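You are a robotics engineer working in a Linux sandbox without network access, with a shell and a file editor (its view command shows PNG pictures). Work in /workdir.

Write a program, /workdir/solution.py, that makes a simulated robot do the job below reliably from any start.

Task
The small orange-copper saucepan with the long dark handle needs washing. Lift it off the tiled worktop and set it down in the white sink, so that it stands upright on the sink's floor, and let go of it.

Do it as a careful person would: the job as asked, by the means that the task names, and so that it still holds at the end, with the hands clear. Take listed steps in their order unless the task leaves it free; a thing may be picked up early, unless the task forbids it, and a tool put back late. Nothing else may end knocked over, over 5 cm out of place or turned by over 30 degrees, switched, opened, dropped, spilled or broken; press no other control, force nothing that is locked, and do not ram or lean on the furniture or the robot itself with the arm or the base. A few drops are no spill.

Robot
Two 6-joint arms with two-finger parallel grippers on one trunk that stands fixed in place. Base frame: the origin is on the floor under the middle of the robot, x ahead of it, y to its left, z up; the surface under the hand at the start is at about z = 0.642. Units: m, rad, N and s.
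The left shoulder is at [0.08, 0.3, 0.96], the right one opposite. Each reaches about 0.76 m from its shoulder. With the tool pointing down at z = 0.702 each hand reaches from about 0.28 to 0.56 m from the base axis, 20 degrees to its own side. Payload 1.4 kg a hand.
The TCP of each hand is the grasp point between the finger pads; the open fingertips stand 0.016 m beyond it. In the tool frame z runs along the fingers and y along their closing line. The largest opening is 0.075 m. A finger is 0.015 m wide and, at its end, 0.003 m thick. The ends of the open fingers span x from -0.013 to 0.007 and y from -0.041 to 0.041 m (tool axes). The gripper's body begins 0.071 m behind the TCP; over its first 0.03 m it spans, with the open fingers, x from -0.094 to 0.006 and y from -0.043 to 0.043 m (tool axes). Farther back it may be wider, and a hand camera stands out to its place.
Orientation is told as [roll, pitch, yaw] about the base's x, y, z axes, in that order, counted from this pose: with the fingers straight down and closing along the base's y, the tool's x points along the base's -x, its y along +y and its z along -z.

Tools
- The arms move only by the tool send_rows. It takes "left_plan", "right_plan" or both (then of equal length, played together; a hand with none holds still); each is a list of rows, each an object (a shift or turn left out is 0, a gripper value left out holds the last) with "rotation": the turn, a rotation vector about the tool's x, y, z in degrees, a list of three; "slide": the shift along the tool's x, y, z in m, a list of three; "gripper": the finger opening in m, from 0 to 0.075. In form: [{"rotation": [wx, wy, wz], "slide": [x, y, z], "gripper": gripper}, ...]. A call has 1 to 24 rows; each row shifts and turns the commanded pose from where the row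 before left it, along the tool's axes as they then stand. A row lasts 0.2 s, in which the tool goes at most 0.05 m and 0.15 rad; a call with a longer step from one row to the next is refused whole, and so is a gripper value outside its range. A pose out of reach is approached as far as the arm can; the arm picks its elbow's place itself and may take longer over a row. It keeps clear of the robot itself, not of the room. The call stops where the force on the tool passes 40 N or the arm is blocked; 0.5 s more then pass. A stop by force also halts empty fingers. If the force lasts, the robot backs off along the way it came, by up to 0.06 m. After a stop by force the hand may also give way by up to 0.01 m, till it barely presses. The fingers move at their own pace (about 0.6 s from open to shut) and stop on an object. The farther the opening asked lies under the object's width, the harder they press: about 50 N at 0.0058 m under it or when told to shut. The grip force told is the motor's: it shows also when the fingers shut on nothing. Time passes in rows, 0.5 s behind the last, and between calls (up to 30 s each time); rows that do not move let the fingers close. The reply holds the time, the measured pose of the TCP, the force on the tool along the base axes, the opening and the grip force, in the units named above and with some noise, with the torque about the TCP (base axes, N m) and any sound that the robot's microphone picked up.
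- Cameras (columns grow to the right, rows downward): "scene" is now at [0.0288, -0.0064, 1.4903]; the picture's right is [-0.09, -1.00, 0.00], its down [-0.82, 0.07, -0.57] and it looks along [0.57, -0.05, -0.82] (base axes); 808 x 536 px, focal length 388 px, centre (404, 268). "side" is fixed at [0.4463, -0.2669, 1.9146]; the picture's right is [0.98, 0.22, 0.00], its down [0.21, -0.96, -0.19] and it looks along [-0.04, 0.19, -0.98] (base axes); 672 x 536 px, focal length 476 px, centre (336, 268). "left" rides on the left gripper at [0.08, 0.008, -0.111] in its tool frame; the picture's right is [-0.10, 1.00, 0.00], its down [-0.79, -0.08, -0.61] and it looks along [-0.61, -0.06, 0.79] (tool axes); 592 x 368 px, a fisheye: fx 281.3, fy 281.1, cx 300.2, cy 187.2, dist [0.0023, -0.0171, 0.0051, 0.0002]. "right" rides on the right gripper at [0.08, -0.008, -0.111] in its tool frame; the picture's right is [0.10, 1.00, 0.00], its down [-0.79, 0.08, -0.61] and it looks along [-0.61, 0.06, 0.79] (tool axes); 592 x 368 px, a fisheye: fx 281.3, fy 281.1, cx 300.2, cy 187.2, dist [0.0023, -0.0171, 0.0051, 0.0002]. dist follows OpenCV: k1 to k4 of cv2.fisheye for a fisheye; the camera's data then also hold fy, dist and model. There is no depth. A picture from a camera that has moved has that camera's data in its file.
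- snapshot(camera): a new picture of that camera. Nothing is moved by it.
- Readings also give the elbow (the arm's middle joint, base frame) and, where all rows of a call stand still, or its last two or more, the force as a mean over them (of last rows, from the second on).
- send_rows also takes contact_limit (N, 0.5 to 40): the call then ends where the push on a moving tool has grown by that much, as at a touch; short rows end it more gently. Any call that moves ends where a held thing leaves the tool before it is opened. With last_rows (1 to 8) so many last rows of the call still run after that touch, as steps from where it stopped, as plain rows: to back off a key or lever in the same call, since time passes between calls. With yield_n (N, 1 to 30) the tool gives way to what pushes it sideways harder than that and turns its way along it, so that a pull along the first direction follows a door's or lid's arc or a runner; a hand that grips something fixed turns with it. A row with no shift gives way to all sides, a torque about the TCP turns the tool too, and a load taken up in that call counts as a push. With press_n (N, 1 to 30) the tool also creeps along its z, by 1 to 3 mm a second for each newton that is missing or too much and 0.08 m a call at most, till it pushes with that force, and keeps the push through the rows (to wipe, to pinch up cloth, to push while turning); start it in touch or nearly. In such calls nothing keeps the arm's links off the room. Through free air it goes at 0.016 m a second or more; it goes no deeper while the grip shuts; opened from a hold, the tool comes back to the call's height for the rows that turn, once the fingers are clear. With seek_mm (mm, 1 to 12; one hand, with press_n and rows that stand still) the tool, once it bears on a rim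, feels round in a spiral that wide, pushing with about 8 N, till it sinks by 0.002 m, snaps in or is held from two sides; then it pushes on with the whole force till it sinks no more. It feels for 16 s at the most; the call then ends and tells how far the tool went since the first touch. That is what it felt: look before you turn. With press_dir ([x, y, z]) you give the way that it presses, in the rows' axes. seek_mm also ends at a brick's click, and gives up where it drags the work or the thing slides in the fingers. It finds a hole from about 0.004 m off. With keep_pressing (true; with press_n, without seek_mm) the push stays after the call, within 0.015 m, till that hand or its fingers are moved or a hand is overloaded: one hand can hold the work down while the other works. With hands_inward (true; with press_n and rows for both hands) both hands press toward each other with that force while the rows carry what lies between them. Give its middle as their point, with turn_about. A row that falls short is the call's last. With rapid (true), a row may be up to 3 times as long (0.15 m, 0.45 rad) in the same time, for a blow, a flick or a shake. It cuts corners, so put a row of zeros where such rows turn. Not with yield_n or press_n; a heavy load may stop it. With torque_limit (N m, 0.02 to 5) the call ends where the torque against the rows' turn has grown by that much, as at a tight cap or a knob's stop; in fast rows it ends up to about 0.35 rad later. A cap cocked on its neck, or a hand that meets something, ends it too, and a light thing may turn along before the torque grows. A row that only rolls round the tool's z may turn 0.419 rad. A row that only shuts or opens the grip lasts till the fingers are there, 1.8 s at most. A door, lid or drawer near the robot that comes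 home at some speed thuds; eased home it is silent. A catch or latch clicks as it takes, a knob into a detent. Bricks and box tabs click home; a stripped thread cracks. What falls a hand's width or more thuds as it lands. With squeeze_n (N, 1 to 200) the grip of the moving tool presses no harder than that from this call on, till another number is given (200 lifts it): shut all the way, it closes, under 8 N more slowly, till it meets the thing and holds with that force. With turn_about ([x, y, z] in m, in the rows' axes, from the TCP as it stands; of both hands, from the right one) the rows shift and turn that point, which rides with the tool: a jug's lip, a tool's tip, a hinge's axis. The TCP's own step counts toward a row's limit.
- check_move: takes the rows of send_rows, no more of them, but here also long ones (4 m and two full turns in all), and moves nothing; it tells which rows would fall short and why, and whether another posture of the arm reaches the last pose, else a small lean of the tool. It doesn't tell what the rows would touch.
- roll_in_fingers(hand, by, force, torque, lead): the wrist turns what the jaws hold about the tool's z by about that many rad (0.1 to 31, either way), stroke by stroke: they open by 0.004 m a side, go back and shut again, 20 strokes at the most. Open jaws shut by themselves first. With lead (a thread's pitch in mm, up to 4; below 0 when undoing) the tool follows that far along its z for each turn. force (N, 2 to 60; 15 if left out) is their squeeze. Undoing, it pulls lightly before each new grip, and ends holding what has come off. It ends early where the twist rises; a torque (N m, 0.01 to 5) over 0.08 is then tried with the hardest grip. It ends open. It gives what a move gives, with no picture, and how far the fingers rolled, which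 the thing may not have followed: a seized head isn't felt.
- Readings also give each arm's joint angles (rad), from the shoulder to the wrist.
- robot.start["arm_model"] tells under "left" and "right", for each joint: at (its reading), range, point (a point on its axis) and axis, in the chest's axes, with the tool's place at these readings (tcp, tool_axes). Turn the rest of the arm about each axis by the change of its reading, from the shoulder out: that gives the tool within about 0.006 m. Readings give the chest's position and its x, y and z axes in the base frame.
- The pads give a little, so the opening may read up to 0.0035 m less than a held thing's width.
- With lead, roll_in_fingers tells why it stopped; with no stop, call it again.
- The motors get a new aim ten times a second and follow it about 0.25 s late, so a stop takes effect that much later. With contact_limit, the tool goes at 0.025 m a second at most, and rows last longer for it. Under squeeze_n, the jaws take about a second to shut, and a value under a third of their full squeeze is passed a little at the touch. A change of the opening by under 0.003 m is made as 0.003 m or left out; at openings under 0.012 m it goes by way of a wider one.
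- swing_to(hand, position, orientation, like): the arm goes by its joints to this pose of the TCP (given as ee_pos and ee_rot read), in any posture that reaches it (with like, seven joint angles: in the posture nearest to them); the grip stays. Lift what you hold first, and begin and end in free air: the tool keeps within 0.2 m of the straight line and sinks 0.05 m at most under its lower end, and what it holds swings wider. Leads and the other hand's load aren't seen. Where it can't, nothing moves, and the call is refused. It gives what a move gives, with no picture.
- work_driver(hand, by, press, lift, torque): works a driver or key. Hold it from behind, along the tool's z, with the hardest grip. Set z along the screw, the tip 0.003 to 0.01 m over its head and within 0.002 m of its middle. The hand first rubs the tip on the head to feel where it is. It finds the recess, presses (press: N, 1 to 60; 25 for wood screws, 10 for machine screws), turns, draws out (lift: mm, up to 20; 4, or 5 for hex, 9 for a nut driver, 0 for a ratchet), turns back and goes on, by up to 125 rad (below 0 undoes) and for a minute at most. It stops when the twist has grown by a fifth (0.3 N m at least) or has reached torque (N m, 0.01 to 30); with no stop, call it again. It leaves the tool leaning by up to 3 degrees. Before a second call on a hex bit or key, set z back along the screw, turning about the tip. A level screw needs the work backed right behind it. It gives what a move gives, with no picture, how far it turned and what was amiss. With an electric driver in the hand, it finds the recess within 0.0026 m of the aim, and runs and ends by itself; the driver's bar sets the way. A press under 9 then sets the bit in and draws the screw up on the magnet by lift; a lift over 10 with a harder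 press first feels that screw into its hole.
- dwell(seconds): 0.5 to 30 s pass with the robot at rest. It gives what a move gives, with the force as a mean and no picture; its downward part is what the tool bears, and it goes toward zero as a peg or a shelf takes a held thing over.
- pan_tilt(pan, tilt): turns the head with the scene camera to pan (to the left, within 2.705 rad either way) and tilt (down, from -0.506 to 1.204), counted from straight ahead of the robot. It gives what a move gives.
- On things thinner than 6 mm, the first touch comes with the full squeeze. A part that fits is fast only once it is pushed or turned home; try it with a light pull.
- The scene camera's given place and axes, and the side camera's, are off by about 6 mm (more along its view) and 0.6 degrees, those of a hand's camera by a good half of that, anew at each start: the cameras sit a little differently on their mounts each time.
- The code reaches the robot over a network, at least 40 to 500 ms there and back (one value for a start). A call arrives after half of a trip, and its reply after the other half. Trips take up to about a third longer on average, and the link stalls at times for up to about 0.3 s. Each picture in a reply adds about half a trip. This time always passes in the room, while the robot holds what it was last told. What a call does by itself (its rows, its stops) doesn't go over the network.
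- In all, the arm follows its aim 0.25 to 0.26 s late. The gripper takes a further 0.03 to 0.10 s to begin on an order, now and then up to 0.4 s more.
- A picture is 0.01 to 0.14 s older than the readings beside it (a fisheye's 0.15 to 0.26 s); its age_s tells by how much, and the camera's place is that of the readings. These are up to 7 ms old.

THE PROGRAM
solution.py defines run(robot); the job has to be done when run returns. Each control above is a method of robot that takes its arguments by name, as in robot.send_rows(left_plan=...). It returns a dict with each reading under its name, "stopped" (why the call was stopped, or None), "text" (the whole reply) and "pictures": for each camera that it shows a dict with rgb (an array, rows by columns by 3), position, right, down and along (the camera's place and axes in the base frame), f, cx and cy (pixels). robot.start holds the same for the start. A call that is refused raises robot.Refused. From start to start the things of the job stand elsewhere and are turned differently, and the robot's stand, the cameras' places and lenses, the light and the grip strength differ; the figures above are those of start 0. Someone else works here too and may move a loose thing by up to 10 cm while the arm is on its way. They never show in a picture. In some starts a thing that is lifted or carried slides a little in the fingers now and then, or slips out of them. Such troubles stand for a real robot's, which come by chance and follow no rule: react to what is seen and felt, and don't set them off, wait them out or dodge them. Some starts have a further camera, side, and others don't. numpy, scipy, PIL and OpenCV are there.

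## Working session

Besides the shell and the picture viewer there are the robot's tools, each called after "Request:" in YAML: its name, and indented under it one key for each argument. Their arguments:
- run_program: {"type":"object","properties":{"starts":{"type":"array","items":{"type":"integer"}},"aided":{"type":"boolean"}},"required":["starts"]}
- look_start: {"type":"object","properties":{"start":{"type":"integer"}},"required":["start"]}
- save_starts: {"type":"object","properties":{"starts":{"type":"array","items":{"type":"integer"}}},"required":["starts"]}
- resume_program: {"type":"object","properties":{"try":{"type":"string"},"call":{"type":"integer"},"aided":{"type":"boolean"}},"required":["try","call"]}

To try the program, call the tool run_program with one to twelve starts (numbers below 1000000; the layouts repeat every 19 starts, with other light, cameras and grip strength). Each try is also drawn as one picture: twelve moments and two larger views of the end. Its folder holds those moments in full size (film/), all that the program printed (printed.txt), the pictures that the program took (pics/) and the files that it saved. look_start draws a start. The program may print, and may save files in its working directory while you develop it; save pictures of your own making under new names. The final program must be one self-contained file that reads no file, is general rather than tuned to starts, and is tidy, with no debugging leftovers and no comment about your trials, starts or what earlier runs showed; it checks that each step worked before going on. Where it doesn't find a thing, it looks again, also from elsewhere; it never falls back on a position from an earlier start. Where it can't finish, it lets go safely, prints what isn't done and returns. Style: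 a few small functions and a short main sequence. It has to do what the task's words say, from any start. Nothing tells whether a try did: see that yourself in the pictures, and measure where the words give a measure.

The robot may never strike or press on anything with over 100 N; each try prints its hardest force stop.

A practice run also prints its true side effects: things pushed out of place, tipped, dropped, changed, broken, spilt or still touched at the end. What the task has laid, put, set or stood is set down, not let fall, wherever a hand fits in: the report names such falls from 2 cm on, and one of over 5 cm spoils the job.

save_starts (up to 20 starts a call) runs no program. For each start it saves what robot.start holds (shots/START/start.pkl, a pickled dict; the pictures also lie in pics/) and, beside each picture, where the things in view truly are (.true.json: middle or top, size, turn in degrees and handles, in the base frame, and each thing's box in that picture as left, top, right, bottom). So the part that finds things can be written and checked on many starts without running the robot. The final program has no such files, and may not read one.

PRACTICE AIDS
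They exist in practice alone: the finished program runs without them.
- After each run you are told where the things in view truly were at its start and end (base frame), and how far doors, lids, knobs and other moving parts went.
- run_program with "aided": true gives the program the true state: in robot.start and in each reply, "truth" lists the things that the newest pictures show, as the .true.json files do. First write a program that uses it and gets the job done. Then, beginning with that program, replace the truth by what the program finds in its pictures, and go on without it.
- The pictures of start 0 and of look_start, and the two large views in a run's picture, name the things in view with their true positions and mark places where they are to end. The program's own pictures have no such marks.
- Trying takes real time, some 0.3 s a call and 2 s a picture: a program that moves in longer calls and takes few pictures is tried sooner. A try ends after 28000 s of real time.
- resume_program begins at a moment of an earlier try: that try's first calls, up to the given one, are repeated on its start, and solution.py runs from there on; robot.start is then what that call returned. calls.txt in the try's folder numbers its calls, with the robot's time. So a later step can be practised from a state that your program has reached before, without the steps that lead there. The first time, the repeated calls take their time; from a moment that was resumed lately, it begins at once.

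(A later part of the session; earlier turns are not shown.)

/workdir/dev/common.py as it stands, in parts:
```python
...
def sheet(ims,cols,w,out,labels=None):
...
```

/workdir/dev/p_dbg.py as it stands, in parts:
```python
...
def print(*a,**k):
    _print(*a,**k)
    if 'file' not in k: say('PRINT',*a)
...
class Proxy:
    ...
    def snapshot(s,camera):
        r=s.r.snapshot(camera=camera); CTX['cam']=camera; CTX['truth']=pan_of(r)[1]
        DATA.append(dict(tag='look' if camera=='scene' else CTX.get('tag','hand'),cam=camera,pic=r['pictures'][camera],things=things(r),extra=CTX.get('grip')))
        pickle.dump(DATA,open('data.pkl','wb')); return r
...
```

Request:
run_program:
  starts: [112,113,114,115,116,117,118,119,120,121,122,125]

```text
start 112: the program ran to its end; ended at 126 s after 60 calls; force stops 0; side effects: none; picture: runs/017_start112/film.png
truly, at the start (base frame, m): small copper saucepan middle [0.49, 0.26, 0.915], turned 171.0 degrees; kitchen sink inside top [0.518, -0.3, 0.642], turned -90.0 degrees; toaster browning dial middle [0.542, 0.42, 0.898], turned to 100.0 degrees (shut 0.0, open 250.0); odds and ends drawer middle [0.473, 0.389, 0.68], slid to 0.0 (shut 0.0, open 0.328); toaster lever middle [0.651, 0.45, 0.986], slid to -0.0 (shut 0.0, open 0.076); toaster middle [0.682, 0.45, 0.955], turned -90.0 degrees; kettle switch middle [0.573, 0.763, 0.898], turned to 0.0 degrees (shut 0.0, open 14.0); second tap spout middle [0.717, -0.3, 1.142], turned to 0.0 degrees (shut 0.0, open 60.0); second cold tap middle [0.795, -0.39, 0.976], turned to 0.0 degrees (shut 0.0, open 85.0); second hot tap middle [0.795, -0.21, 0.976], turned to 0.0 degrees (shut 0.0, open 85.0); plug middle [0.792, -0.138, 0.885],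 turned -90.0 degrees
truly, at the end (base frame, m): small copper saucepan middle [0.552, -0.2, 0.697], turned -96.0 degrees; kitchen sink inside top [0.518, -0.3, 0.642], turned -90.0 degrees; toaster cancel button middle [0.545, 0.48, 0.898], slid to -0.0 (shut 0.0, open 0.002); toaster browning dial middle [0.542, 0.42, 0.898], turned to 100.0 degrees (shut 0.0, open 250.0)
truly, parts that move: toaster browning dial turns from 0 (shut) to 250 (open) degrees: 100 at the start, 100 to 100 on the way, 100 at the end; odds and ends drawer slides from 0 (shut) to 328 (open) mm: 0 at the start, 0 to 0 on the way, 0 at the end; toaster lever slides from 0 (shut) to 76 (open) mm: -0 at the start, -0 to -0 on the way, -0 at the end; kettle switch turns from 0 (shut) to 14 (open) degrees: 0 at the start, 0 to 0 on the way, 0 at the end; second tap spout turns from 0 (shut) to 60 (open) degrees: 0 at the start, 0 to 0 on the way, 0 at the end; second cold tap turns from 0 (shut) to 85 (open) degrees: 0 at the start, 0 to 0 on the way, 0 at the end; second hot tap turns from 0 (shut) to 85 (open) degrees: 0 at the start, 0 to 0 on the way, 0 at the end; toaster cancel button slides from 0 (shut) to 2 (open) mm: -0 at the start, -0 to -0 on the way, -0 at the end
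The saucepan stands upright in the sink.

start 113: the program ran to its end; ended at 160 s after 80 calls; force stops 0; side effects: none; picture: runs/017_start113/film.png
truly, at the start (base frame, m): small copper saucepan middle [0.496, 0.169, 0.915], turned -147.0 degrees; kitchen sink inside top [0.518, -0.3, 0.642], turned -90.0 degrees; toaster browning dial middle [0.542, 0.42, 0.898], turned to 100.0 degrees (shut 0.0, open 250.0); toaster cancel button middle [0.545, 0.48, 0.898], slid to -0.0 (shut 0.0, open 0.002); odds and ends drawer middle [0.473, 0.389, 0.68], slid to 0.0 (shut 0.0, open 0.328); toaster lever middle [0.651, 0.45, 0.986], slid to -0.0 (shut 0.0, open 0.076); toaster middle [0.682, 0.45, 0.955], turned -90.0 degrees; second tap spout middle [0.717, -0.3, 1.142], turned to 0.0 degrees (shut 0.0, open 60.0); second hot tap middle [0.795, -0.21, 0.976], turned to 0.0 degrees (shut 0.0, open 85.0); second cold tap middle [0.795, -0.39, 0.976], turned to 0.0 degrees (shut 0.0, open 85.0); plug middle [0.792, -0.107, 0.885], turned -90.0 degrees
truly, at the end (base frame, m): small copper saucepan middle [0.553, -0.276, 0.697], turned -95.0 degrees; kitchen sink inside top [0.518, -0.3, 0.642], turned -90.0 degrees; toaster browning dial middle [0.542, 0.42, 0.898], turned to 100.0 degrees (shut 0.0, open 250.0)
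truly, parts that move: toaster browning dial turns from 0 (shut) to 250 (open) degrees: 100 at the start, 100 to 100 on the way, 100 at the end; toaster cancel button slides from 0 (shut) to 2 (open) mm: -0 at the start, -0 to -0 on the way, -0 at the end; odds and ends drawer slides from 0 (shut) to 328 (open) mm: 0 at the start, 0 to 0 on the way, 0 at the end; toaster lever slides from 0 (shut) to 76 (open) mm: -0 at the start, -0 to -0 on the way, -0 at the end; second tap spout turns from 0 (shut) to 60 (open) degrees: 0 at the start, 0 to 0 on the way, 0 at the end; second hot tap turns from 0 (shut) to 85 (open) degrees: 0 at the start, 0 to 0 on the way, 0 at the end; second cold tap turns from 0 (shut) to 85 (open) degrees: 0 at the start, 0 to 0 on the way, 0 at the end; sink cupboard left door turns from 0 (shut) to 100 (open) degrees: 0 at the start, 0 to 0 on the way, 0 at the end
Starting afresh: the pan slipped out.
The saucepan stands upright in the sink.

start 114: the program ran to its end; ended at 145 s after 65 calls; force stops 0; side effects: none; picture: runs/017_start114/film.png
truly, at the start (base frame, m): small copper saucepan middle [0.424, 0.213, 0.915], turned -130.0 degrees; kitchen sink inside top [0.518, -0.25, 0.642], turned -90.0 degrees; toaster browning dial middle [0.542, 0.47, 0.898], turned to 100.0 degrees (shut 0.0, open 250.0); odds and ends drawer middle [0.473, 0.439, 0.68], slid to 0.0 (shut 0.0, open 0.328); toaster cancel button middle [0.545, 0.53, 0.898], slid to -0.0 (shut 0.0, open 0.002); second cold tap middle [0.795, -0.34, 0.976], turned to 0.0 degrees (shut 0.0, open 85.0); toaster lever middle [0.651, 0.5, 0.986], slid to -0.0 (shut 0.0, open 0.076); second tap spout middle [0.717, -0.25, 1.142], turned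 to 0.0 degrees (shut 0.0, open 60.0); toaster middle [0.682, 0.5, 0.955], turned -90.0 degrees; second hot tap middle [0.795, -0.16, 0.976], turned to 0.0 degrees (shut 0.0, open 85.0)
truly, at the end (base frame, m): small copper saucepan middle [0.558, -0.241, 0.697], turned -102.0 degrees; kitchen sink inside top [0.518, -0.25, 0.642], turned -90.0 degrees; toaster cancel button middle [0.545, 0.53, 0.898], slid to -0.0 (shut 0.0, open 0.002); toaster browning dial middle [0.542, 0.47, 0.898], turned to 100.0 degrees (shut 0.0, open 250.0)
truly, parts that move: toaster browning dial turns from 0 (shut) to 250 (open) degrees: 100 at the start, 100 to 100 on the way, 100 at the end; odds and ends drawer slides from 0 (shut) to 328 (open) mm: 0 at the start, 0 to 0 on the way, 0 at the end; toaster cancel button slides from 0 (shut) to 2 (open) mm: -0 at the start, -0 to -0 on the way, -0 at the end; second cold tap turns from 0 (shut) to 85 (open) degrees: 0 at the start, 0 to 0 on the way, 0 at the end; toaster lever slides from 0 (shut) to 76 (open) mm: -0 at the start, -0 to -0 on the way, -0 at the end; second tap spout turns from 0 (shut) to 60 (open) degrees: 0 at the start, 0 to 0 on the way, 0 at the end; second hot tap turns from 0 (shut) to 85 (open) degrees: 0 at the start, 0 to 0 on the way, 0 at the end
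Starting afresh: the pan is not where it was.
Starting afresh: stopped in row 13 (left hand): the held thing left the tool; the commanded pose is now the measured one.
The saucepan stands upright in the sink.

start 115: the program ran to its end; ended at 191 s after 98 calls; force stops 0; side effects: milk pan was dropped, not set down; small copper saucepan was let fall 21 cm into its place; picture: runs/017_start115/film.png
truly, at the start (base frame, m): small copper saucepan middle [0.452, 0.223, 0.915], turned 175.0 degrees; kitchen sink inside top [0.568, -0.3, 0.642], turned -90.0 degrees; toaster browning dial middle [0.592, 0.42, 0.898], turned to 100.0 degrees (shut 0.0, open 250.0); odds and ends drawer middle [0.523, 0.389, 0.68], slid to 0.0 (shut 0.0, open 0.328); toaster lever middle [0.701, 0.45, 0.986], slid to -0.0 (shut 0.0, open 0.076); toaster middle [0.732, 0.45, 0.955], turned -90.0 degrees; kettle switch middle [0.623, 0.763, 0.898], turned to 0.0 degrees (shut 0.0, open 14.0)
truly, at the end (base frame, m): small copper saucepan middle [0.586, -0.097, 0.697], turned -35.0 degrees; kitchen sink inside top [0.568, -0.3, 0.642], turned -90.0 degrees
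truly, parts that move: toaster browning dial turns from 0 (shut) to 250 (open) degrees: 100 at the start, 100 to 100 on the way, 100 at the end; odds and ends drawer slides from 0 (shut) to 328 (open) mm: 0 at the start, 0 to 0 on the way, 0 at the end; toaster lever slides from 0 (shut) to 76 (open) mm: -0 at the start, -0 to -0 on the way, -0 at the end; kettle switch turns from 0 (shut) to 14 (open) degrees: 0 at the start, 0 to 0 on the way, 0 at the end; second tap spout turns from 0 (shut) to 60 (open) degrees: 0 at the start, 0 to 0 on the way, 0 at the end; toaster cancel button slides from 0 (shut) to 2 (open) mm: -0 at the start, -0 to -0 on the way, -0 at the end; second hot tap turns from 0 (shut) to 85 (open) degrees: 0 at the start, 0 to 0 on the way, 0 at the end
Starting afresh: the pan slid in the fingers.
Starting afresh: stopped in row 7 (right hand): the held thing left the tool; the commanded pose is now the measured one.
The saucepan stands upright in the sink.

start 116: the program ran to its end; ended at 127 s after 62 calls; force stops 0; side effects: none; picture: runs/017_start116/film.png
truly, at the start (base frame, m): small copper saucepan middle [0.591, 0.215, 0.915], turned -120.0 degrees; kitchen sink inside top [0.568, -0.25, 0.642], turned -90.0 degrees; toaster browning dial middle [0.592, 0.47, 0.898], turned to 100.0 degrees (shut 0.0, open 250.0); odds and ends drawer middle [0.523, 0.439, 0.68], slid to 0.0 (shut 0.0, open 0.328); toaster cancel button middle [0.595, 0.53, 0.898], slid to -0.0 (shut 0.0, open 0.002); toaster lever middle [0.701, 0.5, 0.986], slid to -0.0 (shut 0.0, open 0.076); toaster middle [0.732, 0.5, 0.955], turned -90.0 degrees
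truly, at the end (base frame, m): small copper saucepan middle [0.616, -0.166, 0.697], turned -90.0 degrees; kitchen sink inside top [0.568, -0.25, 0.642], turned -90.0 degrees; toaster browning dial middle [0.592, 0.47, 0.898], turned to 100.0 degrees (shut 0.0, open 250.0)
truly, parts that move: toaster browning dial turns from 0 (shut) to 250 (open) degrees: 100 at the start, 100 to 100 on the way, 100 at the end; odds and ends drawer slides from 0 (shut) to 328 (open) mm: 0 at the start, 0 to 0 on the way, 0 at the end; toaster cancel button slides from 0 (shut) to 2 (open) mm: -0 at the start, -0 to -0 on the way, -0 at the end; toaster lever slides from 0 (shut) to 76 (open) mm: -0 at the start, -0 to -0 on the way, -0 at the end; second tap spout turns from 0 (shut) to 60 (open) degrees: 0 at the start, 0 to 0 on the way, 0 at the end; second hot tap turns from 0 (shut) to 85 (open) degrees: 0 at the start, 0 to 0 on the way, 0 at the end; sink cupboard left door turns from 0 (shut) to 100 (open) degrees: 0 at the start, 0 to 0 on the way, 0 at the end; second cold tap turns from 0 (shut) to 85 (open) degrees: 0 at the start, 0 to 0 on the way, 0 at the end
The saucepan stands upright in the sink.

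start 117: the program ran to its end; ended at 123 s after 60 calls; force stops 0; side effects: none; picture: runs/017_start117/film.png
truly, at the start (base frame, m): small copper saucepan middle [0.338, 0.217, 0.915], turned -92.0 degrees; kitchen sink inside top [0.518, -0.3, 0.642], turned -90.0 degrees; toaster browning dial middle [0.542, 0.42, 0.898], turned to 100.0 degrees (shut 0.0, open 250.0); toaster cancel button middle [0.546, 0.48, 0.898], slid to -0.0 (shut 0.0, open 0.002); odds and ends drawer middle [0.473, 0.389, 0.68], slid to 0.0 (shut 0.0, open 0.328); toaster lever middle [0.651, 0.45, 0.986], slid to -0.0 (shut 0.0, open 0.076); toaster middle [0.683, 0.45, 0.955], turned -90.0 degrees; toaster cord middle [0.866, 0.326, 0.879]; second tap spout middle [0.717, -0.3, 1.142], turned to 0.0 degrees (shut 0.0, open 60.0); second hot tap middle [0.795, -0.21, 0.976], turned to 0.0 degrees (shut 0.0, open 85.0); second cold tap middle [0.795, -0.39, 0.976], turned to 0.0 degrees (shut 0.0, open 85.0)
truly, at the end (base frame, m): small copper saucepan middle [0.534, -0.258, 0.697], turned -97.0 degrees; kitchen sink inside top [0.518, -0.3, 0.642], turned -90.0 degrees; toaster cancel button middle [0.546, 0.48, 0.898], slid to -0.0 (shut 0.0, open 0.002); toaster browning dial middle [0.542, 0.42, 0.898], turned to 100.0 degrees (shut 0.0, open 250.0)
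truly, parts that move: toaster browning dial turns from 0 (shut) to 250 (open) degrees: 100 at the start, 100 to 100 on the way, 100 at the end; toaster cancel button slides from 0 (shut) to 2 (open) mm: -0 at the start, -0 to -0 on the way, -0 at the end; odds and ends drawer slides from 0 (shut) to 328 (open) mm: 0 at the start, 0 to 0 on the way, 0 at the end; toaster lever slides from 0 (shut) to 76 (open) mm: -0 at the start, -0 to -0 on the way, -0 at the end; second tap spout turns from 0 (shut) to 60 (open) degrees: 0 at the start, 0 to 0 on the way, 0 at the end; second hot tap turns from 0 (shut) to 85 (open) degrees: 0 at the start, 0 to 0 on the way, 0 at the end; second cold tap turns from 0 (shut) to 85 (open) degrees: 0 at the start, 0 to 0 on the way, 0 at the end; kettle switch turns from 0 (shut) to 14 (open) degrees: 0 at the start, 0 to 0 on the way, 0 at the end
The saucepan stands upright in the sink.

start 118: the program ran to its end; ended at 83 s after 36 calls; force stops 0; side effects: none; picture: runs/017_start118/film.png
truly, at the start (base frame, m): small copper saucepan middle [0.503, 0.062, 0.915], turned -77.0 degrees; kitchen sink inside top [0.568, -0.4, 0.642], turned -90.0 degrees; toaster browning dial middle [0.592, 0.32, 0.898], turned to 100.0 degrees (shut 0.0, open 250.0); odds and ends drawer middle [0.523, 0.289, 0.68], slid to 0.0 (shut 0.0, open 0.328); toaster lever middle [0.701, 0.35, 0.986], slid to -0.0 (shut 0.0, open 0.076); toaster middle [0.732, 0.35, 0.955], turned -90.0 degrees; kettle switch middle [0.623, 0.663, 0.898], turned to 0.0 degrees (shut 0.0, open 14.0)
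truly, at the end (base frame, m): small copper saucepan middle [0.588, -0.312, 0.697], turned -95.0 degrees; kitchen sink inside top [0.568, -0.4, 0.642], turned -90.0 degrees
truly, parts that move: toaster browning dial turns from 0 (shut) to 250 (open) degrees: 100 at the start, 100 to 100 on the way, 100 at the end; odds and ends drawer slides from 0 (shut) to 328 (open) mm: 0 at the start, 0 to 0 on the way, 0 at the end; toaster lever slides from 0 (shut) to 76 (open) mm: -0 at the start, -0 to -0 on the way, -0 at the end; kettle switch turns from 0 (shut) to 14 (open) degrees: 0 at the start, 0 to 0 on the way, 0 at the end; second tap spout turns from 0 (shut) to 60 (open) degrees: 0 at the start, 0 to 0 on the way, 0 at the end; toaster cancel button slides from 0 (shut) to 2 (open) mm: -0 at the start, -0 to -0 on the way, -0 at the end; sink cupboard left door turns from 0 (shut) to 100 (open) degrees: 0 at the start, 0 to 0 on the way, 0 at the end; second hot tap turns from 0 (shut) to 85 (open) degrees: 0 at the start, 0 to 0 on the way, 0 at the end
The saucepan stands upright in the sink.

start 119: the program ran to its end; ended at 116 s after 58 calls; force stops 0; side effects: none; picture: runs/017_start119/film.png
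truly, at the start (base frame, m): small copper saucepan middle [0.422, 0.324, 0.915], turned 63.0 degrees; kitchen sink inside top [0.568, -0.25, 0.642], turned -90.0 degrees; toaster browning dial middle [0.592, 0.47, 0.898], turned to 100.0 degrees (shut 0.0, open 250.0); toaster cancel button middle [0.595, 0.53, 0.898], slid to -0.0 (shut 0.0, open 0.002); odds and ends drawer middle [0.523, 0.439, 0.68], slid to 0.0 (shut 0.0, open 0.328); toaster lever middle [0.701, 0.5, 0.986], slid to -0.0 (shut 0.0, open 0.076); toaster middle [0.732, 0.5, 0.955], turned -90.0 degrees; toaster cord middle [0.916, 0.376, 0.879]
truly, at the end (base frame, m): small copper saucepan middle [0.561, -0.181, 0.697], turned 119.0 degrees; kitchen sink inside top [0.568, -0.25, 0.642], turned -90.0 degrees
truly, parts that move: toaster browning dial turns from 0 (shut) to 250 (open) degrees: 100 at the start, 100 to 100 on the way, 100 at the end; toaster cancel button slides from 0 (shut) to 2 (open) mm: -0 at the start, -0 to -0 on the way, -0 at the end; odds and ends drawer slides from 0 (shut) to 328 (open) mm: 0 at the start, 0 to 0 on the way, 0 at the end; toaster lever slides from 0 (shut) to 76 (open) mm: -0 at the start, -0 to -0 on the way, -0 at the end; second tap spout turns from 0 (shut) to 60 (open) degrees: 0 at the start, 0 to 0 on the way, 0 at the end; second cold tap turns from 0 (shut) to 85 (open) degrees: 0 at the start, 0 to 0 on the way, 0 at the end; second hot tap turns from 0 (shut) to 85 (open) degrees: 0 at the start, 0 to 0 on the way, 0 at the end
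The saucepan stands upright in the sink.

start 120: the program ran to its end; ended at 118 s after 59 calls; force stops 0; side effects: none; picture: runs/017_start120/film.png
truly, at the start (base frame, m): small copper saucepan middle [0.378, 0.168, 0.915], turned -113.0 degrees; kitchen sink inside top [0.518, -0.3, 0.642], turned -90.0 degrees; toaster browning dial middle [0.542, 0.42, 0.898], turned to 100.0 degrees (shut 0.0, open 250.0); toaster cancel button middle [0.545, 0.48, 0.898], slid to -0.0 (shut 0.0, open 0.002); odds and ends drawer middle [0.473, 0.389, 0.68], slid to 0.0 (shut 0.0, open 0.328); toaster middle [0.682, 0.45, 0.955], turned -90.0 degrees; toaster cord middle [0.866, 0.326, 0.879]; second tap spout middle [0.717, -0.3, 1.142], turned to 0.0 degrees (shut 0.0, open 60.0); second hot tap middle [0.795, -0.21, 0.976], turned to 0.0 degrees (shut 0.0, open 85.0); second cold tap middle [0.795, -0.39, 0.976], turned to 0.0 degrees (shut 0.0, open 85.0); plug middle [0.792, -0.139, 0.885], turned -90.0 degrees
truly, at the end (base frame, m): small copper saucepan middle [0.536, -0.275, 0.697], turned -93.0 degrees; kitchen sink inside top [0.518, -0.3, 0.642], turned -90.0 degrees; toaster cancel button middle [0.545, 0.48, 0.898], slid to -0.0 (shut 0.0, open 0.002); toaster browning dial middle [0.542, 0.42, 0.898], turned to 100.0 degrees (shut 0.0, open 250.0)
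truly, parts that move: toaster browning dial turns from 0 (shut) to 250 (open) degrees: 100 at the start, 100 to 100 on the way, 100 at the end; toaster cancel button slides from 0 (shut) to 2 (open) mm: -0 at the start, -0 to -0 on the way, -0 at the end; odds and ends drawer slides from 0 (shut) to 328 (open) mm: 0 at the start, 0 to 0 on the way, 0 at the end; second tap spout turns from 0 (shut) to 60 (open) degrees: 0 at the start, 0 to 0 on the way, 0 at the end; second hot tap turns from 0 (shut) to 85 (open) degrees: 0 at the start, 0 to 0 on the way, 0 at the end; second cold tap turns from 0 (shut) to 85 (open) degrees: 0 at the start, 0 to 0 on the way, 0 at the end; toaster lever slides from 0 (shut) to 76 (open) mm: -0 at the start, -0 to -0 on the way, -0 at the end; sink cupboard left door turns from 0 (shut) to 100 (open) degrees: 0 at the start, 0 to 0 on the way, 0 at the end
The saucepan stands upright in the sink.

start 121: the program ran to its end; ended at 91 s after 36 calls; force stops 0; side effects: none; picture: runs/017_start121/film.png
truly, at the start (base frame, m): small copper saucepan middle [0.548, 0.159, 0.915], turned -27.0 degrees; kitchen sink inside top [0.518, -0.35, 0.642], turned -90.0 degrees; toaster browning dial middle [0.542, 0.37, 0.898], turned to 100.0 degrees (shut 0.0, open 250.0); odds and ends drawer middle [0.473, 0.339, 0.68], slid to 0.0 (shut 0.0, open 0.328); toaster cancel button middle [0.545, 0.43, 0.898], slid to -0.0 (shut 0.0, open 0.002); toaster lever middle [0.651, 0.4, 0.986], slid to -0.0 (shut 0.0, open 0.076); toaster middle [0.682, 0.4, 0.955], turned -90.0 degrees; second hot tap middle [0.795, -0.26, 0.976], turned to 0.0 degrees (shut 0.0, open 85.0); second tap spout middle [0.717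, -0.35, 1.142], turned to 0.0 degrees (shut 0.0, open 60.0); second cold tap middle [0.795, -0.44, 0.976], turned to 0.0 degrees (shut 0.0, open 85.0); plug middle [0.792, -0.096, 0.885], turned -90.0 degrees
truly, at the end (base frame, m): small copper saucepan middle [0.515, -0.292, 0.697], turned -126.0 degrees; kitchen sink inside top [0.518, -0.35, 0.642], turned -90.0 degrees; toaster cancel button middle [0.545, 0.43, 0.898], slid to -0.0 (shut 0.0, open 0.002); toaster browning dial middle [0.542, 0.37, 0.898], turned to 100.0 degrees (shut 0.0, open 250.0)
truly, parts that move: toaster browning dial turns from 0 (shut) to 250 (open) degrees: 100 at the start, 100 to 100 on the way, 100 at the end; odds and ends drawer slides from 0 (shut) to 328 (open) mm: 0 at the start, 0 to 0 on the way, 0 at the end; toaster cancel button slides from 0 (shut) to 2 (open) mm: -0 at the start, -0 to -0 on the way, -0 at the end; toaster lever slides from 0 (shut) to 76 (open) mm: -0 at the start, -0 to -0 on the way, -0 at the end; second hot tap turns from 0 (shut) to 85 (open) degrees: 0 at the start, 0 to 0 on the way, 0 at the end; second tap spout turns from 0 (shut) to 60 (open) degrees: 0 at the start, 0 to 0 on the way, 0 at the end; second cold tap turns from 0 (shut) to 85 (open) degrees: 0 at the start, 0 to 0 on the way, 0 at the end; sink cupboard left door turns from 0 (shut) to 100 (open) degrees: 0 at the start, 0 to 0 on the way, 0 at the end
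The saucepan stands upright in the sink.

start 122: the program ran to its end; ended at 166 s after 86 calls; force stops 0; side effects: none; picture: runs/017_start122/film.png
truly, at the start (base frame, m): small copper saucepan middle [0.446, 0.359, 0.915], turned 157.0 degrees; kitchen sink inside top [0.568, -0.2, 0.642], turned -90.0 degrees; toaster browning dial middle [0.592, 0.52, 0.898], turned to 100.0 degrees (shut 0.0, open 250.0); odds and ends drawer middle [0.523, 0.489, 0.68], slid to 0.0 (shut 0.0, open 0.328); toaster lever middle [0.701, 0.55, 0.986], slid to -0.0 (shut 0.0, open 0.076)
truly, at the end (base frame, m): small copper saucepan middle [0.596, -0.106, 0.697], turned -96.0 degrees; kitchen sink inside top [0.568, -0.2, 0.642], turned -90.0 degrees; toaster browning dial middle [0.592, 0.52, 0.898], turned to 100.0 degrees (shut 0.0, open 250.0); toaster cancel button middle [0.595, 0.58, 0.898], slid to -0.0 (shut 0.0, open 0.002)
truly, parts that move: toaster browning dial turns from 0 (shut) to 250 (open) degrees: 100 at the start, 100 to 100 on the way, 100 at the end; odds and ends drawer slides from 0 (shut) to 328 (open) mm: 0 at the start, 0 to 0 on the way, 0 at the end; toaster lever slides from 0 (shut) to 76 (open) mm: -0 at the start, -0 to -0 on the way, -0 at the end; second tap spout turns from 0 (shut) to 60 (open) degrees: 0 at the start, 0 to 0 on the way, 0 at the end; second cold tap turns from 0 (shut) to 85 (open) degrees: 0 at the start, 0 to 0 on the way, 0 at the end; toaster cancel button slides from 0 (shut) to 2 (open) mm: -0 at the start, -0 to -0 on the way, -0 at the end; sink cupboard left door turns from 0 (shut) to 100 (open) degrees: 0 at the start, 0 to 0 on the way, 0 at the end; second hot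 tap turns from 0 (shut) to 85 (open) degrees: 0 at the start, 0 to 0 on the way, 0 at the end
The saucepan stands upright in the sink.

start 125: the program ran to its end; ended at 285 s after 151 calls; force stops 0; side effects: none; picture: runs/017_start125/film.png
truly, at the start (base frame, m): small copper saucepan middle [0.447, 0.133, 0.915], turned -177.0 degrees; kitchen sink inside top [0.568, -0.4, 0.642], turned -90.0 degrees; toaster browning dial middle [0.592, 0.32, 0.898], turned to 100.0 degrees (shut 0.0, open 250.0); odds and ends drawer middle [0.523, 0.289, 0.68], slid to 0.0 (shut 0.0, open 0.328); toaster lever middle [0.701, 0.35, 0.986], slid to -0.0 (shut 0.0, open 0.076); toaster middle [0.732, 0.35, 0.955], turned -90.0 degrees; kettle switch middle [0.623, 0.663, 0.898], turned to 0.0 degrees (shut 0.0, open 14.0)
truly, at the end (base frame, m): small copper saucepan middle [0.635, -0.297, 0.697], turned -78.0 degrees; kitchen sink inside top [0.568, -0.4, 0.642], turned -90.0 degrees
truly, parts that move: toaster browning dial turns from 0 (shut) to 250 (open) degrees: 100 at the start, 100 to 100 on the way, 100 at the end; odds and ends drawer slides from 0 (shut) to 328 (open) mm: 0 at the start, 0 to 0 on the way, 0 at the end; toaster lever slides from 0 (shut) to 76 (open) mm: -0 at the start, -0 to -0 on the way, -0 at the end; kettle switch turns from 0 (shut) to 14 (open) degrees: 0 at the start, 0 to 0 on the way, 0 at the end; second tap spout turns from 0 (shut) to 60 (open) degrees: 0 at the start, 0 to 0 on the way, 0 at the end; second hot tap turns from 0 (shut) to 85 (open) degrees: 0 at the start, 0 to 0 on the way, 0 at the end; toaster cancel button slides from 0 (shut) to 2 (open) mm: -0 at the start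, -0 to -0 on the way, -0 at the end; sink cupboard left door turns from 0 (shut) to 100 (open) degrees: 0 at the start, 0 to 0 on the way, 0 at the end
Starting afresh: the fingers missed the pan's wall.
Starting afresh: the fingers missed the pan's wall.
Starting afresh: the fingers missed the pan's wall.
Starting afresh: the fingers missed the pan's wall.
The saucepan stands upright in the sink.
```

View /workdir/runs/017_start115/film.png

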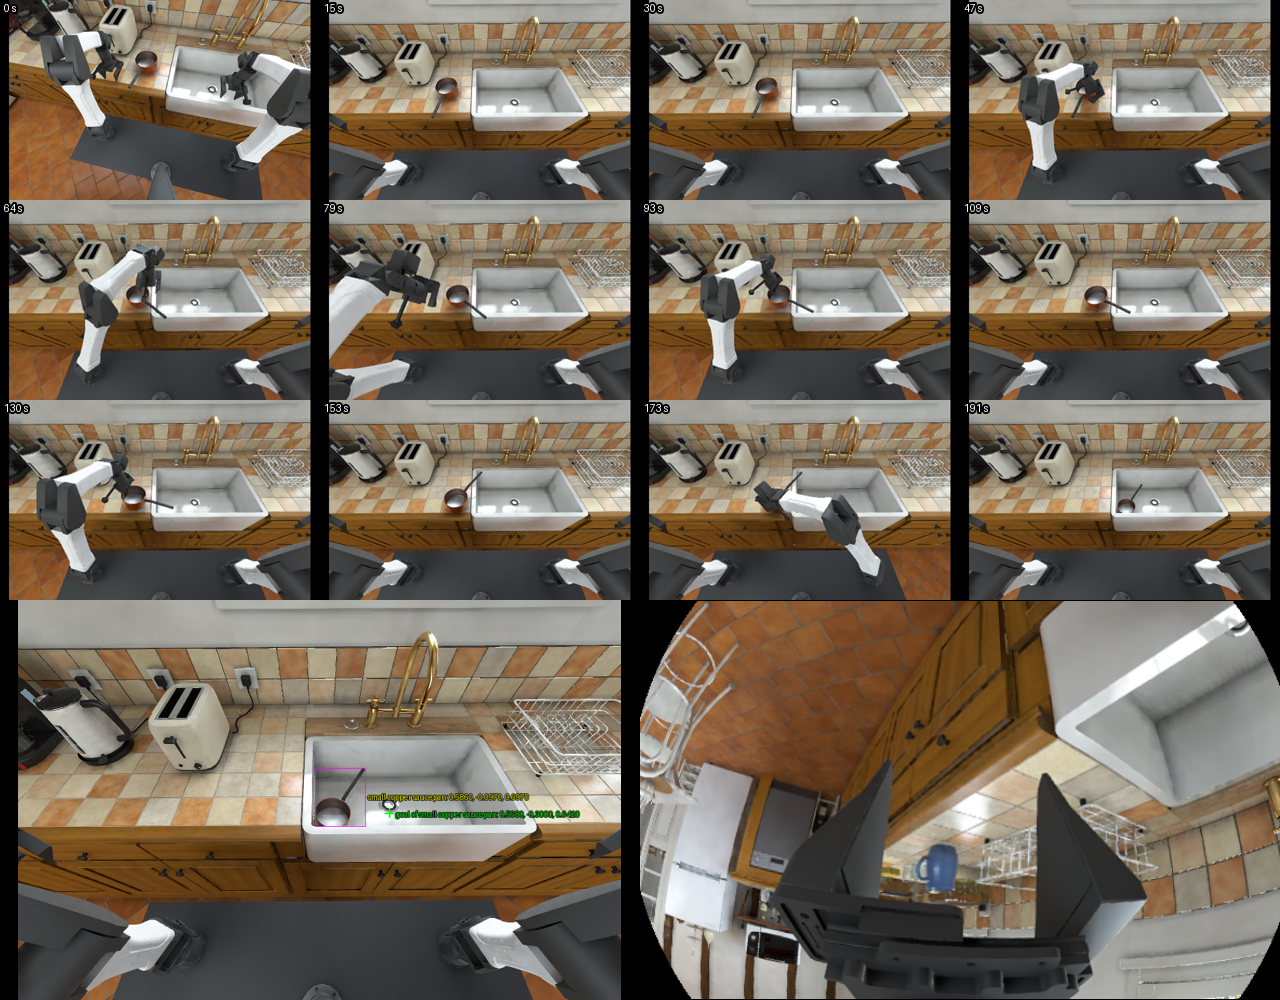

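View /workdir/runs/017_start125/film.png

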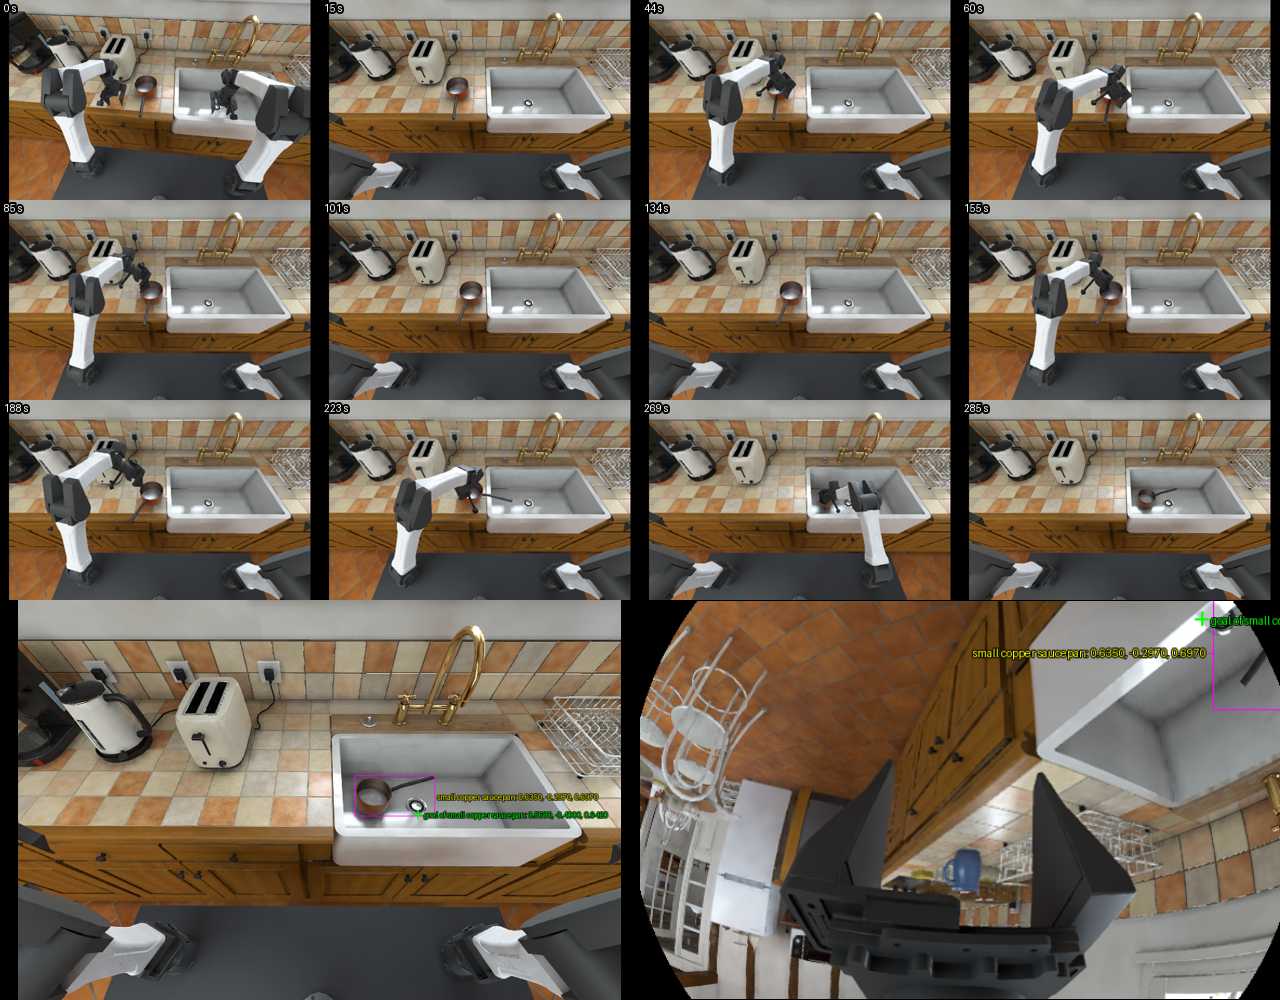

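```bash
cd /workdir/runs; for s in 115 125 114; do echo == $s; awk '{printf "%s:%s:%s ", $1,$2,substr($4,1,4)}' 017_start$s/calls.txt; echo; ls 017_start$s/pics | grep png | tr '\n' ' '; echo; done
```

```text
== 115
1:1.9:send 2:5.0:send 3:6.3:send 4:8.2:send 5:12.0:send 6:13.3:send 7:14.7:pan_ 8:14.9:snap 9:29.4:pan_ 10:29.6:snap 11:35.8:send 12:38.3:send 13:38.4:snap 14:40.8:send 15:41.0:snap 16:44.7:send 17:44.9:snap 18:47.2:send 19:48.9:send 20:50.0:send 21:51.4:send 22:52.3:send 23:52.5:snap 24:56.8:send 25:58.5:send 26:59.3:send 27:60.2:send 28:62.3:send 29:64.4:send 30:65.4:send 31:70.9:send 32:72.2:send 33:73.4:pan_ 34:73.5:snap 35:79.5:send 36:81.6:send 37:81.8:snap 38:84.3:send 39:84.4:snap 40:87.6:send 41:87.8:snap 42:90.3:send 43:92.2:send 44:93.3:send 45:94.6:send 46:94.7:snap 47:96.8:send 48:97.7:send 49:99.4:send 50:101.4:send 51:106.1:send 52:107.4:send 53:108.5:pan_ 54:108.7:snap 55:116.0:send 56:117.9:send 57:118.0:snap 58:120.5:send 59:120.7:snap 60:123.9:send 61:124.0:snap 62:126.3:send 63:128.0:send 64:129.1:send 65:130.4:send 66:131.7:send 67:131.9:snap 68:136.0:send 69:137.5:send 70:138.4:send 71:139.2:send 72:140.1:send 73:141.8:send 74:143.8:send 75:149.5:send 76:150.8:send 77:152.1:send 78:153.2:pan_ 79:153.4:snap 80:160.5:send 81:163.2:send 82:163.3:snap 83:165.3:send 84:165.5:snap 85:168.7:send 86:168.9:snap 87:171.3:send 88:172.9:send 89:174.2:send 90:175.7:send 91:177.0:send 92:177.1:snap 93:180.5:send 94:185.9:send 95:187.4:send 96:189.1:send 97:190.2:pan_ 98:190.4:snap 
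000_left.png 000_right.png 000_scene.png 000_side.png 010_scene.png 013_scene.png 017_left.png 019_left.png 022_left.png 030_left.png 044_scene.png 048_left.png 050_left.png 053_left.png 059_left.png 069_scene.png 073_left.png 075_left.png 078_left.png 085_left.png 099_scene.png 103_right.png 105_right.png 107_right.png 114_right.png 121_scene.png 
== 125
1:1.8:send 2:5.6:send 3:6.8:send 4:8.6:send 5:12.3:send 6:13.5:send 7:14.6:pan_ 8:14.7:snap 9:29.6:pan_ 10:29.6:snap 11:36.7:send 12:38.7:send 13:38.7:snap 14:40.6:send 15:40.6:snap 16:43.7:send 17:43.7:snap 18:46.1:send 19:47.9:send 20:48.9:send 21:50.0:send 22:51.0:send 23:51.1:snap 24:54.2:send 25:55.9:send 26:56.7:send 27:57.5:send 28:58.2:send 29:59.8:send 30:61.8:send 31:62.6:send 32:68.0:send 33:68.7:send 34:69.9:send 35:71.0:pan_ 36:71.0:snap 37:77.8:send 38:80.2:send 39:80.2:snap 40:81.9:send 41:82.0:snap 42:85.0:send 43:85.1:snap 44:87.6:send 45:89.2:send 46:90.7:send 47:92.9:send 48:93.8:send 49:99.2:send 50:100.3:send 51:101.4:pan_ 52:101.5:snap 53:108.5:send 54:110.9:send 55:111.0:snap 56:112.8:send 57:112.9:snap 58:116.1:send 59:116.1:snap 60:118.5:send 61:124.5:send 62:126.0:send 63:128.0:send 64:128.8:send 65:134.2:send 66:135.3:send 67:136.4:pan_ 68:136.5:snap 69:143.2:send 70:145.6:send 71:145.6:snap 72:147.7:send 73:147.7:snap 74:150.9:send 75:151.0:snap 76:153.2:send 77:154.7:send 78:156.1:send 79:158.1:send 80:158.8:send 81:164.4:send 82:165.6:send 83:166.7:pan_ 84:166.7:snap 85:172.9:send 86:175.4:send 87:175.4:snap 88:177.5:send 89:177.6:snap 90:180.8:send 91:180.8:snap 92:182.9:send 93:184.4:send 94:185.8:send 95:188.0:send 96:188.8:send 97:194.1:send 98:195.3:send 99:196.4:pan_ 100:196.4:snap 101:203.2:send 102:205.4:send 103:205.5:snap 104:207.5:send 105:207.6:snap 106:211.0:send 107:211.0:snap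 108:213.0:send 109:214.6:send 110:215.6:send 111:217.0:send 112:218.0:send 113:218.1:snap 114:222.9:send 115:224.3:send 116:225.0:send 117:225.8:send 118:226.6:send 119:228.2:send 120:230.1:send 121:230.9:send 122:236.3:send 123:238.1:send 124:239.2:send 125:240.3:pan_ 126:240.4:snap 127:247.0:send 128:249.4:send 129:249.4:snap 130:251.3:send 131:251.3:snap 132:254.4:send 133:254.4:snap 134:256.7:send 135:258.3:send 136:259.4:send 137:260.8:send 138:262.0:send 139:262.1:snap 140:267.3:send 141:269.1:send 142:269.9:send 143:270.6:send 144:271.4:send 145:273.0:send 146:275.2:send 147:277.9:send 148:282.7:send 149:283.9:send 150:285.0:pan_ 151:285.0:snap 
000_left.png 000_right.png 000_scene.png 000_side.png 010_scene.png 013_scene.png 017_left.png 019_left.png 022_left.png 029_left.png 045_scene.png 049_left.png 051_left.png 054_left.png 065_scene.png 069_left.png 071_left.png 074_left.png 085_scene.png 089_left.png 091_left.png 093_left.png 104_scene.png 107_left.png 110_left.png 112_left.png 122_scene.png 125_left.png 128_left.png 130_left.png 136_left.png 151_scene.png 154_right.png 156_right.png 159_right.png 165_right.png 179_scene.png 
== 114
1:1.9:send 2:5.6:send 3:6.9:send 4:8.9:send 5:12.8:send 6:14.1:send 7:15.4:pan_ 8:15.7:snap 9:30.8:pan_ 10:31.0:snap 11:37.2:send 12:40.1:send 13:40.3:snap 14:43.1:send 15:48.7:send 16:50.0:send 17:51.2:pan_ 18:51.5:snap 19:57.0:send 20:60.6:send 21:60.9:snap 22:62.8:send 23:63.0:snap 24:66.1:send 25:66.3:snap 26:68.4:send 27:70.2:send 28:71.3:send 29:72.6:send 30:73.5:send 31:73.8:snap 32:78.8:send 33:81.0:send 34:86.3:send 35:88.2:send 36:89.5:pan_ 37:89.7:snap 38:98.0:send 39:100.7:send 40:101.0:snap 41:102.9:send 42:103.1:snap 43:106.7:send 44:106.9:snap 45:109.8:send 46:111.9:send 47:113.0:send 48:114.5:send 49:115.7:send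 50:116.9:send 51:117.8:send 52:118.0:snap 53:124.2:send 54:126.4:send 55:127.3:send 56:128.2:send 57:129.1:send 58:130.9:send 59:133.2:send 60:135.9:send 61:141.4:send 62:142.4:send 63:143.7:send 64:144.9:pan_ 65:145.1:snap 
000_left.png 000_right.png 000_scene.png 000_side.png 010_scene.png 013_scene.png 017_left.png 024_scene.png 028_left.png 031_left.png 033_left.png 041_left.png 049_scene.png 053_right.png 055_right.png 058_right.png 067_right.png 083_scene.png 
```

```bash
cd /workdir/dev; python3 - <<'EOF'
from common import *
from PIL import Image
fs=['017_start115/pics/107_right','017_start115/pics/114_right','014_start106/pics/082_right','017_start114/pics/041_left','017_start125/pics/054_left','017_start125/pics/074_left','017_start125/pics/093_left','017_start125/pics/112_left','017_start125/pics/130_left']
sheet([np.array(Image.open('/workdir/runs/%s.png'%f).convert('RGB')) for f in fs],3,480,'/tmp/s.png',fs)
EOF
cat > ../solution.py <<'EOF'
def run(robot):
    r=robot.start
    print(r['text'][:900])
    t=r.get('truth'); t=t['things'] if isinstance(t,dict) else t
    print([x for x in t or [] if 'saucepan' in x['name']])
    for c in ('left','scene'):
        t=robot.snapshot(camera=c).get('truth'); t=t['things'] if isinstance(t,dict) else t
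    print([{k:x[k] for k in ('centre','yaw','tilt')} for x in t or [] if 'saucepan' in x['name']])
EOF
```

```text
(no output)
```

View /tmp/s.png

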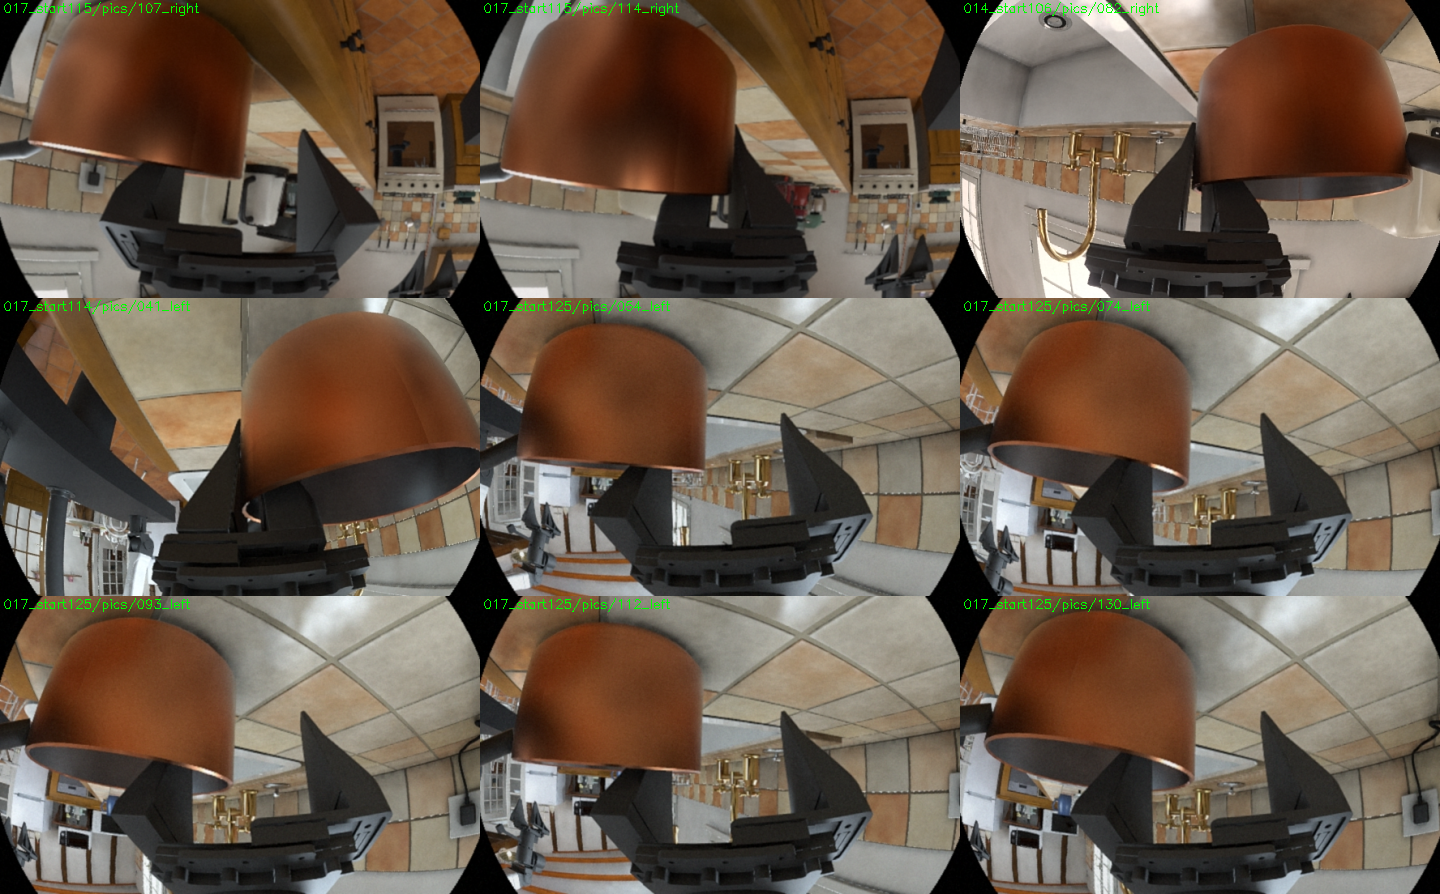

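Request:
resume_program:
  try: "017_start125"
  call: 45
  aided: true

```text
start 125: the program ran to its end; ended at 89 s after 2 calls; force stops 0; side effects: milk pan is still touched; picture: runs/018_start125/film.png
truly, at the start (base frame, m): small copper saucepan middle [0.447, 0.133, 0.915], turned -177.0 degrees; kitchen sink inside top [0.568, -0.4, 0.642], turned -90.0 degrees; toaster browning dial middle [0.592, 0.32, 0.898], turned to 100.0 degrees (shut 0.0, open 250.0); odds and ends drawer middle [0.523, 0.289, 0.68], slid to 0.0 (shut 0.0, open 0.328); toaster lever middle [0.701, 0.35, 0.986], slid to -0.0 (shut 0.0, open 0.076); toaster middle [0.732, 0.35, 0.955], turned -90.0 degrees; kettle switch middle [0.623, 0.663, 0.898], turned to 0.0 degrees (shut 0.0, open 14.0)
truly, at the end (base frame, m): small copper saucepan middle [0.413, 0.071, 0.915], turned 168.0 degrees; kitchen sink inside top [0.568, -0.4, 0.642], turned -90.0 degrees; toaster browning dial middle [0.592, 0.32, 0.898], turned to 100.0 degrees (shut 0.0, open 250.0); odds and ends drawer middle [0.523, 0.289, 0.68], slid to 0.0 (shut 0.0, open 0.328); toaster lever middle [0.701, 0.35, 0.986], slid to -0.0 (shut 0.0, open 0.076); toaster middle [0.732, 0.35, 0.955], turned -90.0 degrees; toaster cord middle [0.916, 0.226, 0.879]; plug middle [0.842, -0.191, 0.885], turned -90.0 degrees; toaster plug middle [0.996, 0.2, 0.985], turned -90.0 degrees
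truly, parts that move: toaster browning dial turns from 0 (shut) to 250 (open) degrees: 100 at the start, 100 to 100 on the way, 100 at the end; odds and ends drawer slides from 0 (shut) to 328 (open) mm: 0 at the start, 0 to 0 on the way, 0 at the end; toaster lever slides from 0 (shut) to 76 (open) mm: -0 at the start, -0 to -0 on the way, -0 at the end; kettle switch turns from 0 (shut) to 14 (open) degrees: 0 at the start, 0 to 0 on the way, 0 at the end; second tap spout turns from 0 (shut) to 60 (open) degrees: 0 at the start, 0 to 0 on the way, 0 at the end; second hot tap turns from 0 (shut) to 85 (open) degrees: 0 at the start, 0 to 0 on the way, 0 at the end
time_s: 89.2
left_ee_pos: [0.5715, 0.0623, 0.8983]
left_ee_rot: [0.024, -0.827, -1.147]
left_contact_force: [0.2, 0.6, 0.0]
left_mean force: [-0.45, 0.34, 0.92]
left_moment: [-0.17, 0.24, 0.08]
left_finger_gap: 0.0357
left_gripper_force: 51.3
left_joint angles: [0.318, 0.763, 0.0, 1.243, 0.485, 1.018, -0.627]
left_elbow: [0.2519, 0.2371, 1.151]
right_ee_pos: [0.1707, -0.5433, 1.0607]
right_ee_rot: [-0.001, -0.504, -1.147]
right_contact_force: [-0.6, -0.5, 0.4]
right_mean force: [0.23, 0.34, 0.15]
right_moment: [0.01, -0.02, -0.02]
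right_finger_gap: 0.0751
right_gripper_force: 0.0
right_joint angles: [-1.141, -0.269, 0.0, 1.766, 1.14, 1.576, 0.005]
right_elbow: [0.0389, -0.2539, 1.2149]
left joints allow a turn about the tool's z of: [1.396, -2.793]
chest position: [0.0, -0.0001, 0.9603]
chest axes: [[1.0, 0.0, -0.0001], [0.0, 1.0, 0.0], [0.0001, 0.0, 1.0]]
head pan, tilt: [0.002, 0.951]
[{'name': 'small copper saucepan', 'centre': [0.413, 0.071, 0.915], 'size': [0.311, 0.14, 0.111], 'yaw': 168.0, 'tilt': 0, 'foot_top_z': [0.86, 0.971], 'handles': [[0.32, 0.091, 0.952]]}]
[{'centre': [0.413, 0.071, 0.915], 'yaw': 168.0, 'tilt': 0}]
```

```bash
cd /workdir/dev; ls ../runs/018_start125/pics; python3 - <<'EOF'
from common import *
from PIL import Image
fs=sorted(glob.glob('/workdir/runs/018_start125/pics/*_left.png'))[-1:]+sorted(glob.glob('/workdir/runs/018_start125/pics/*_scene.png'))[-1:]
ims=[np.array(Image.open(f).convert('RGB')) for f in fs]
ims[1]=ims[1][100:330,200:570]
sheet(ims,2,740,'/tmp/s.png',fs)
EOF
```

```text
058_left.json
058_left.png
059_scene.json
059_scene.png
```

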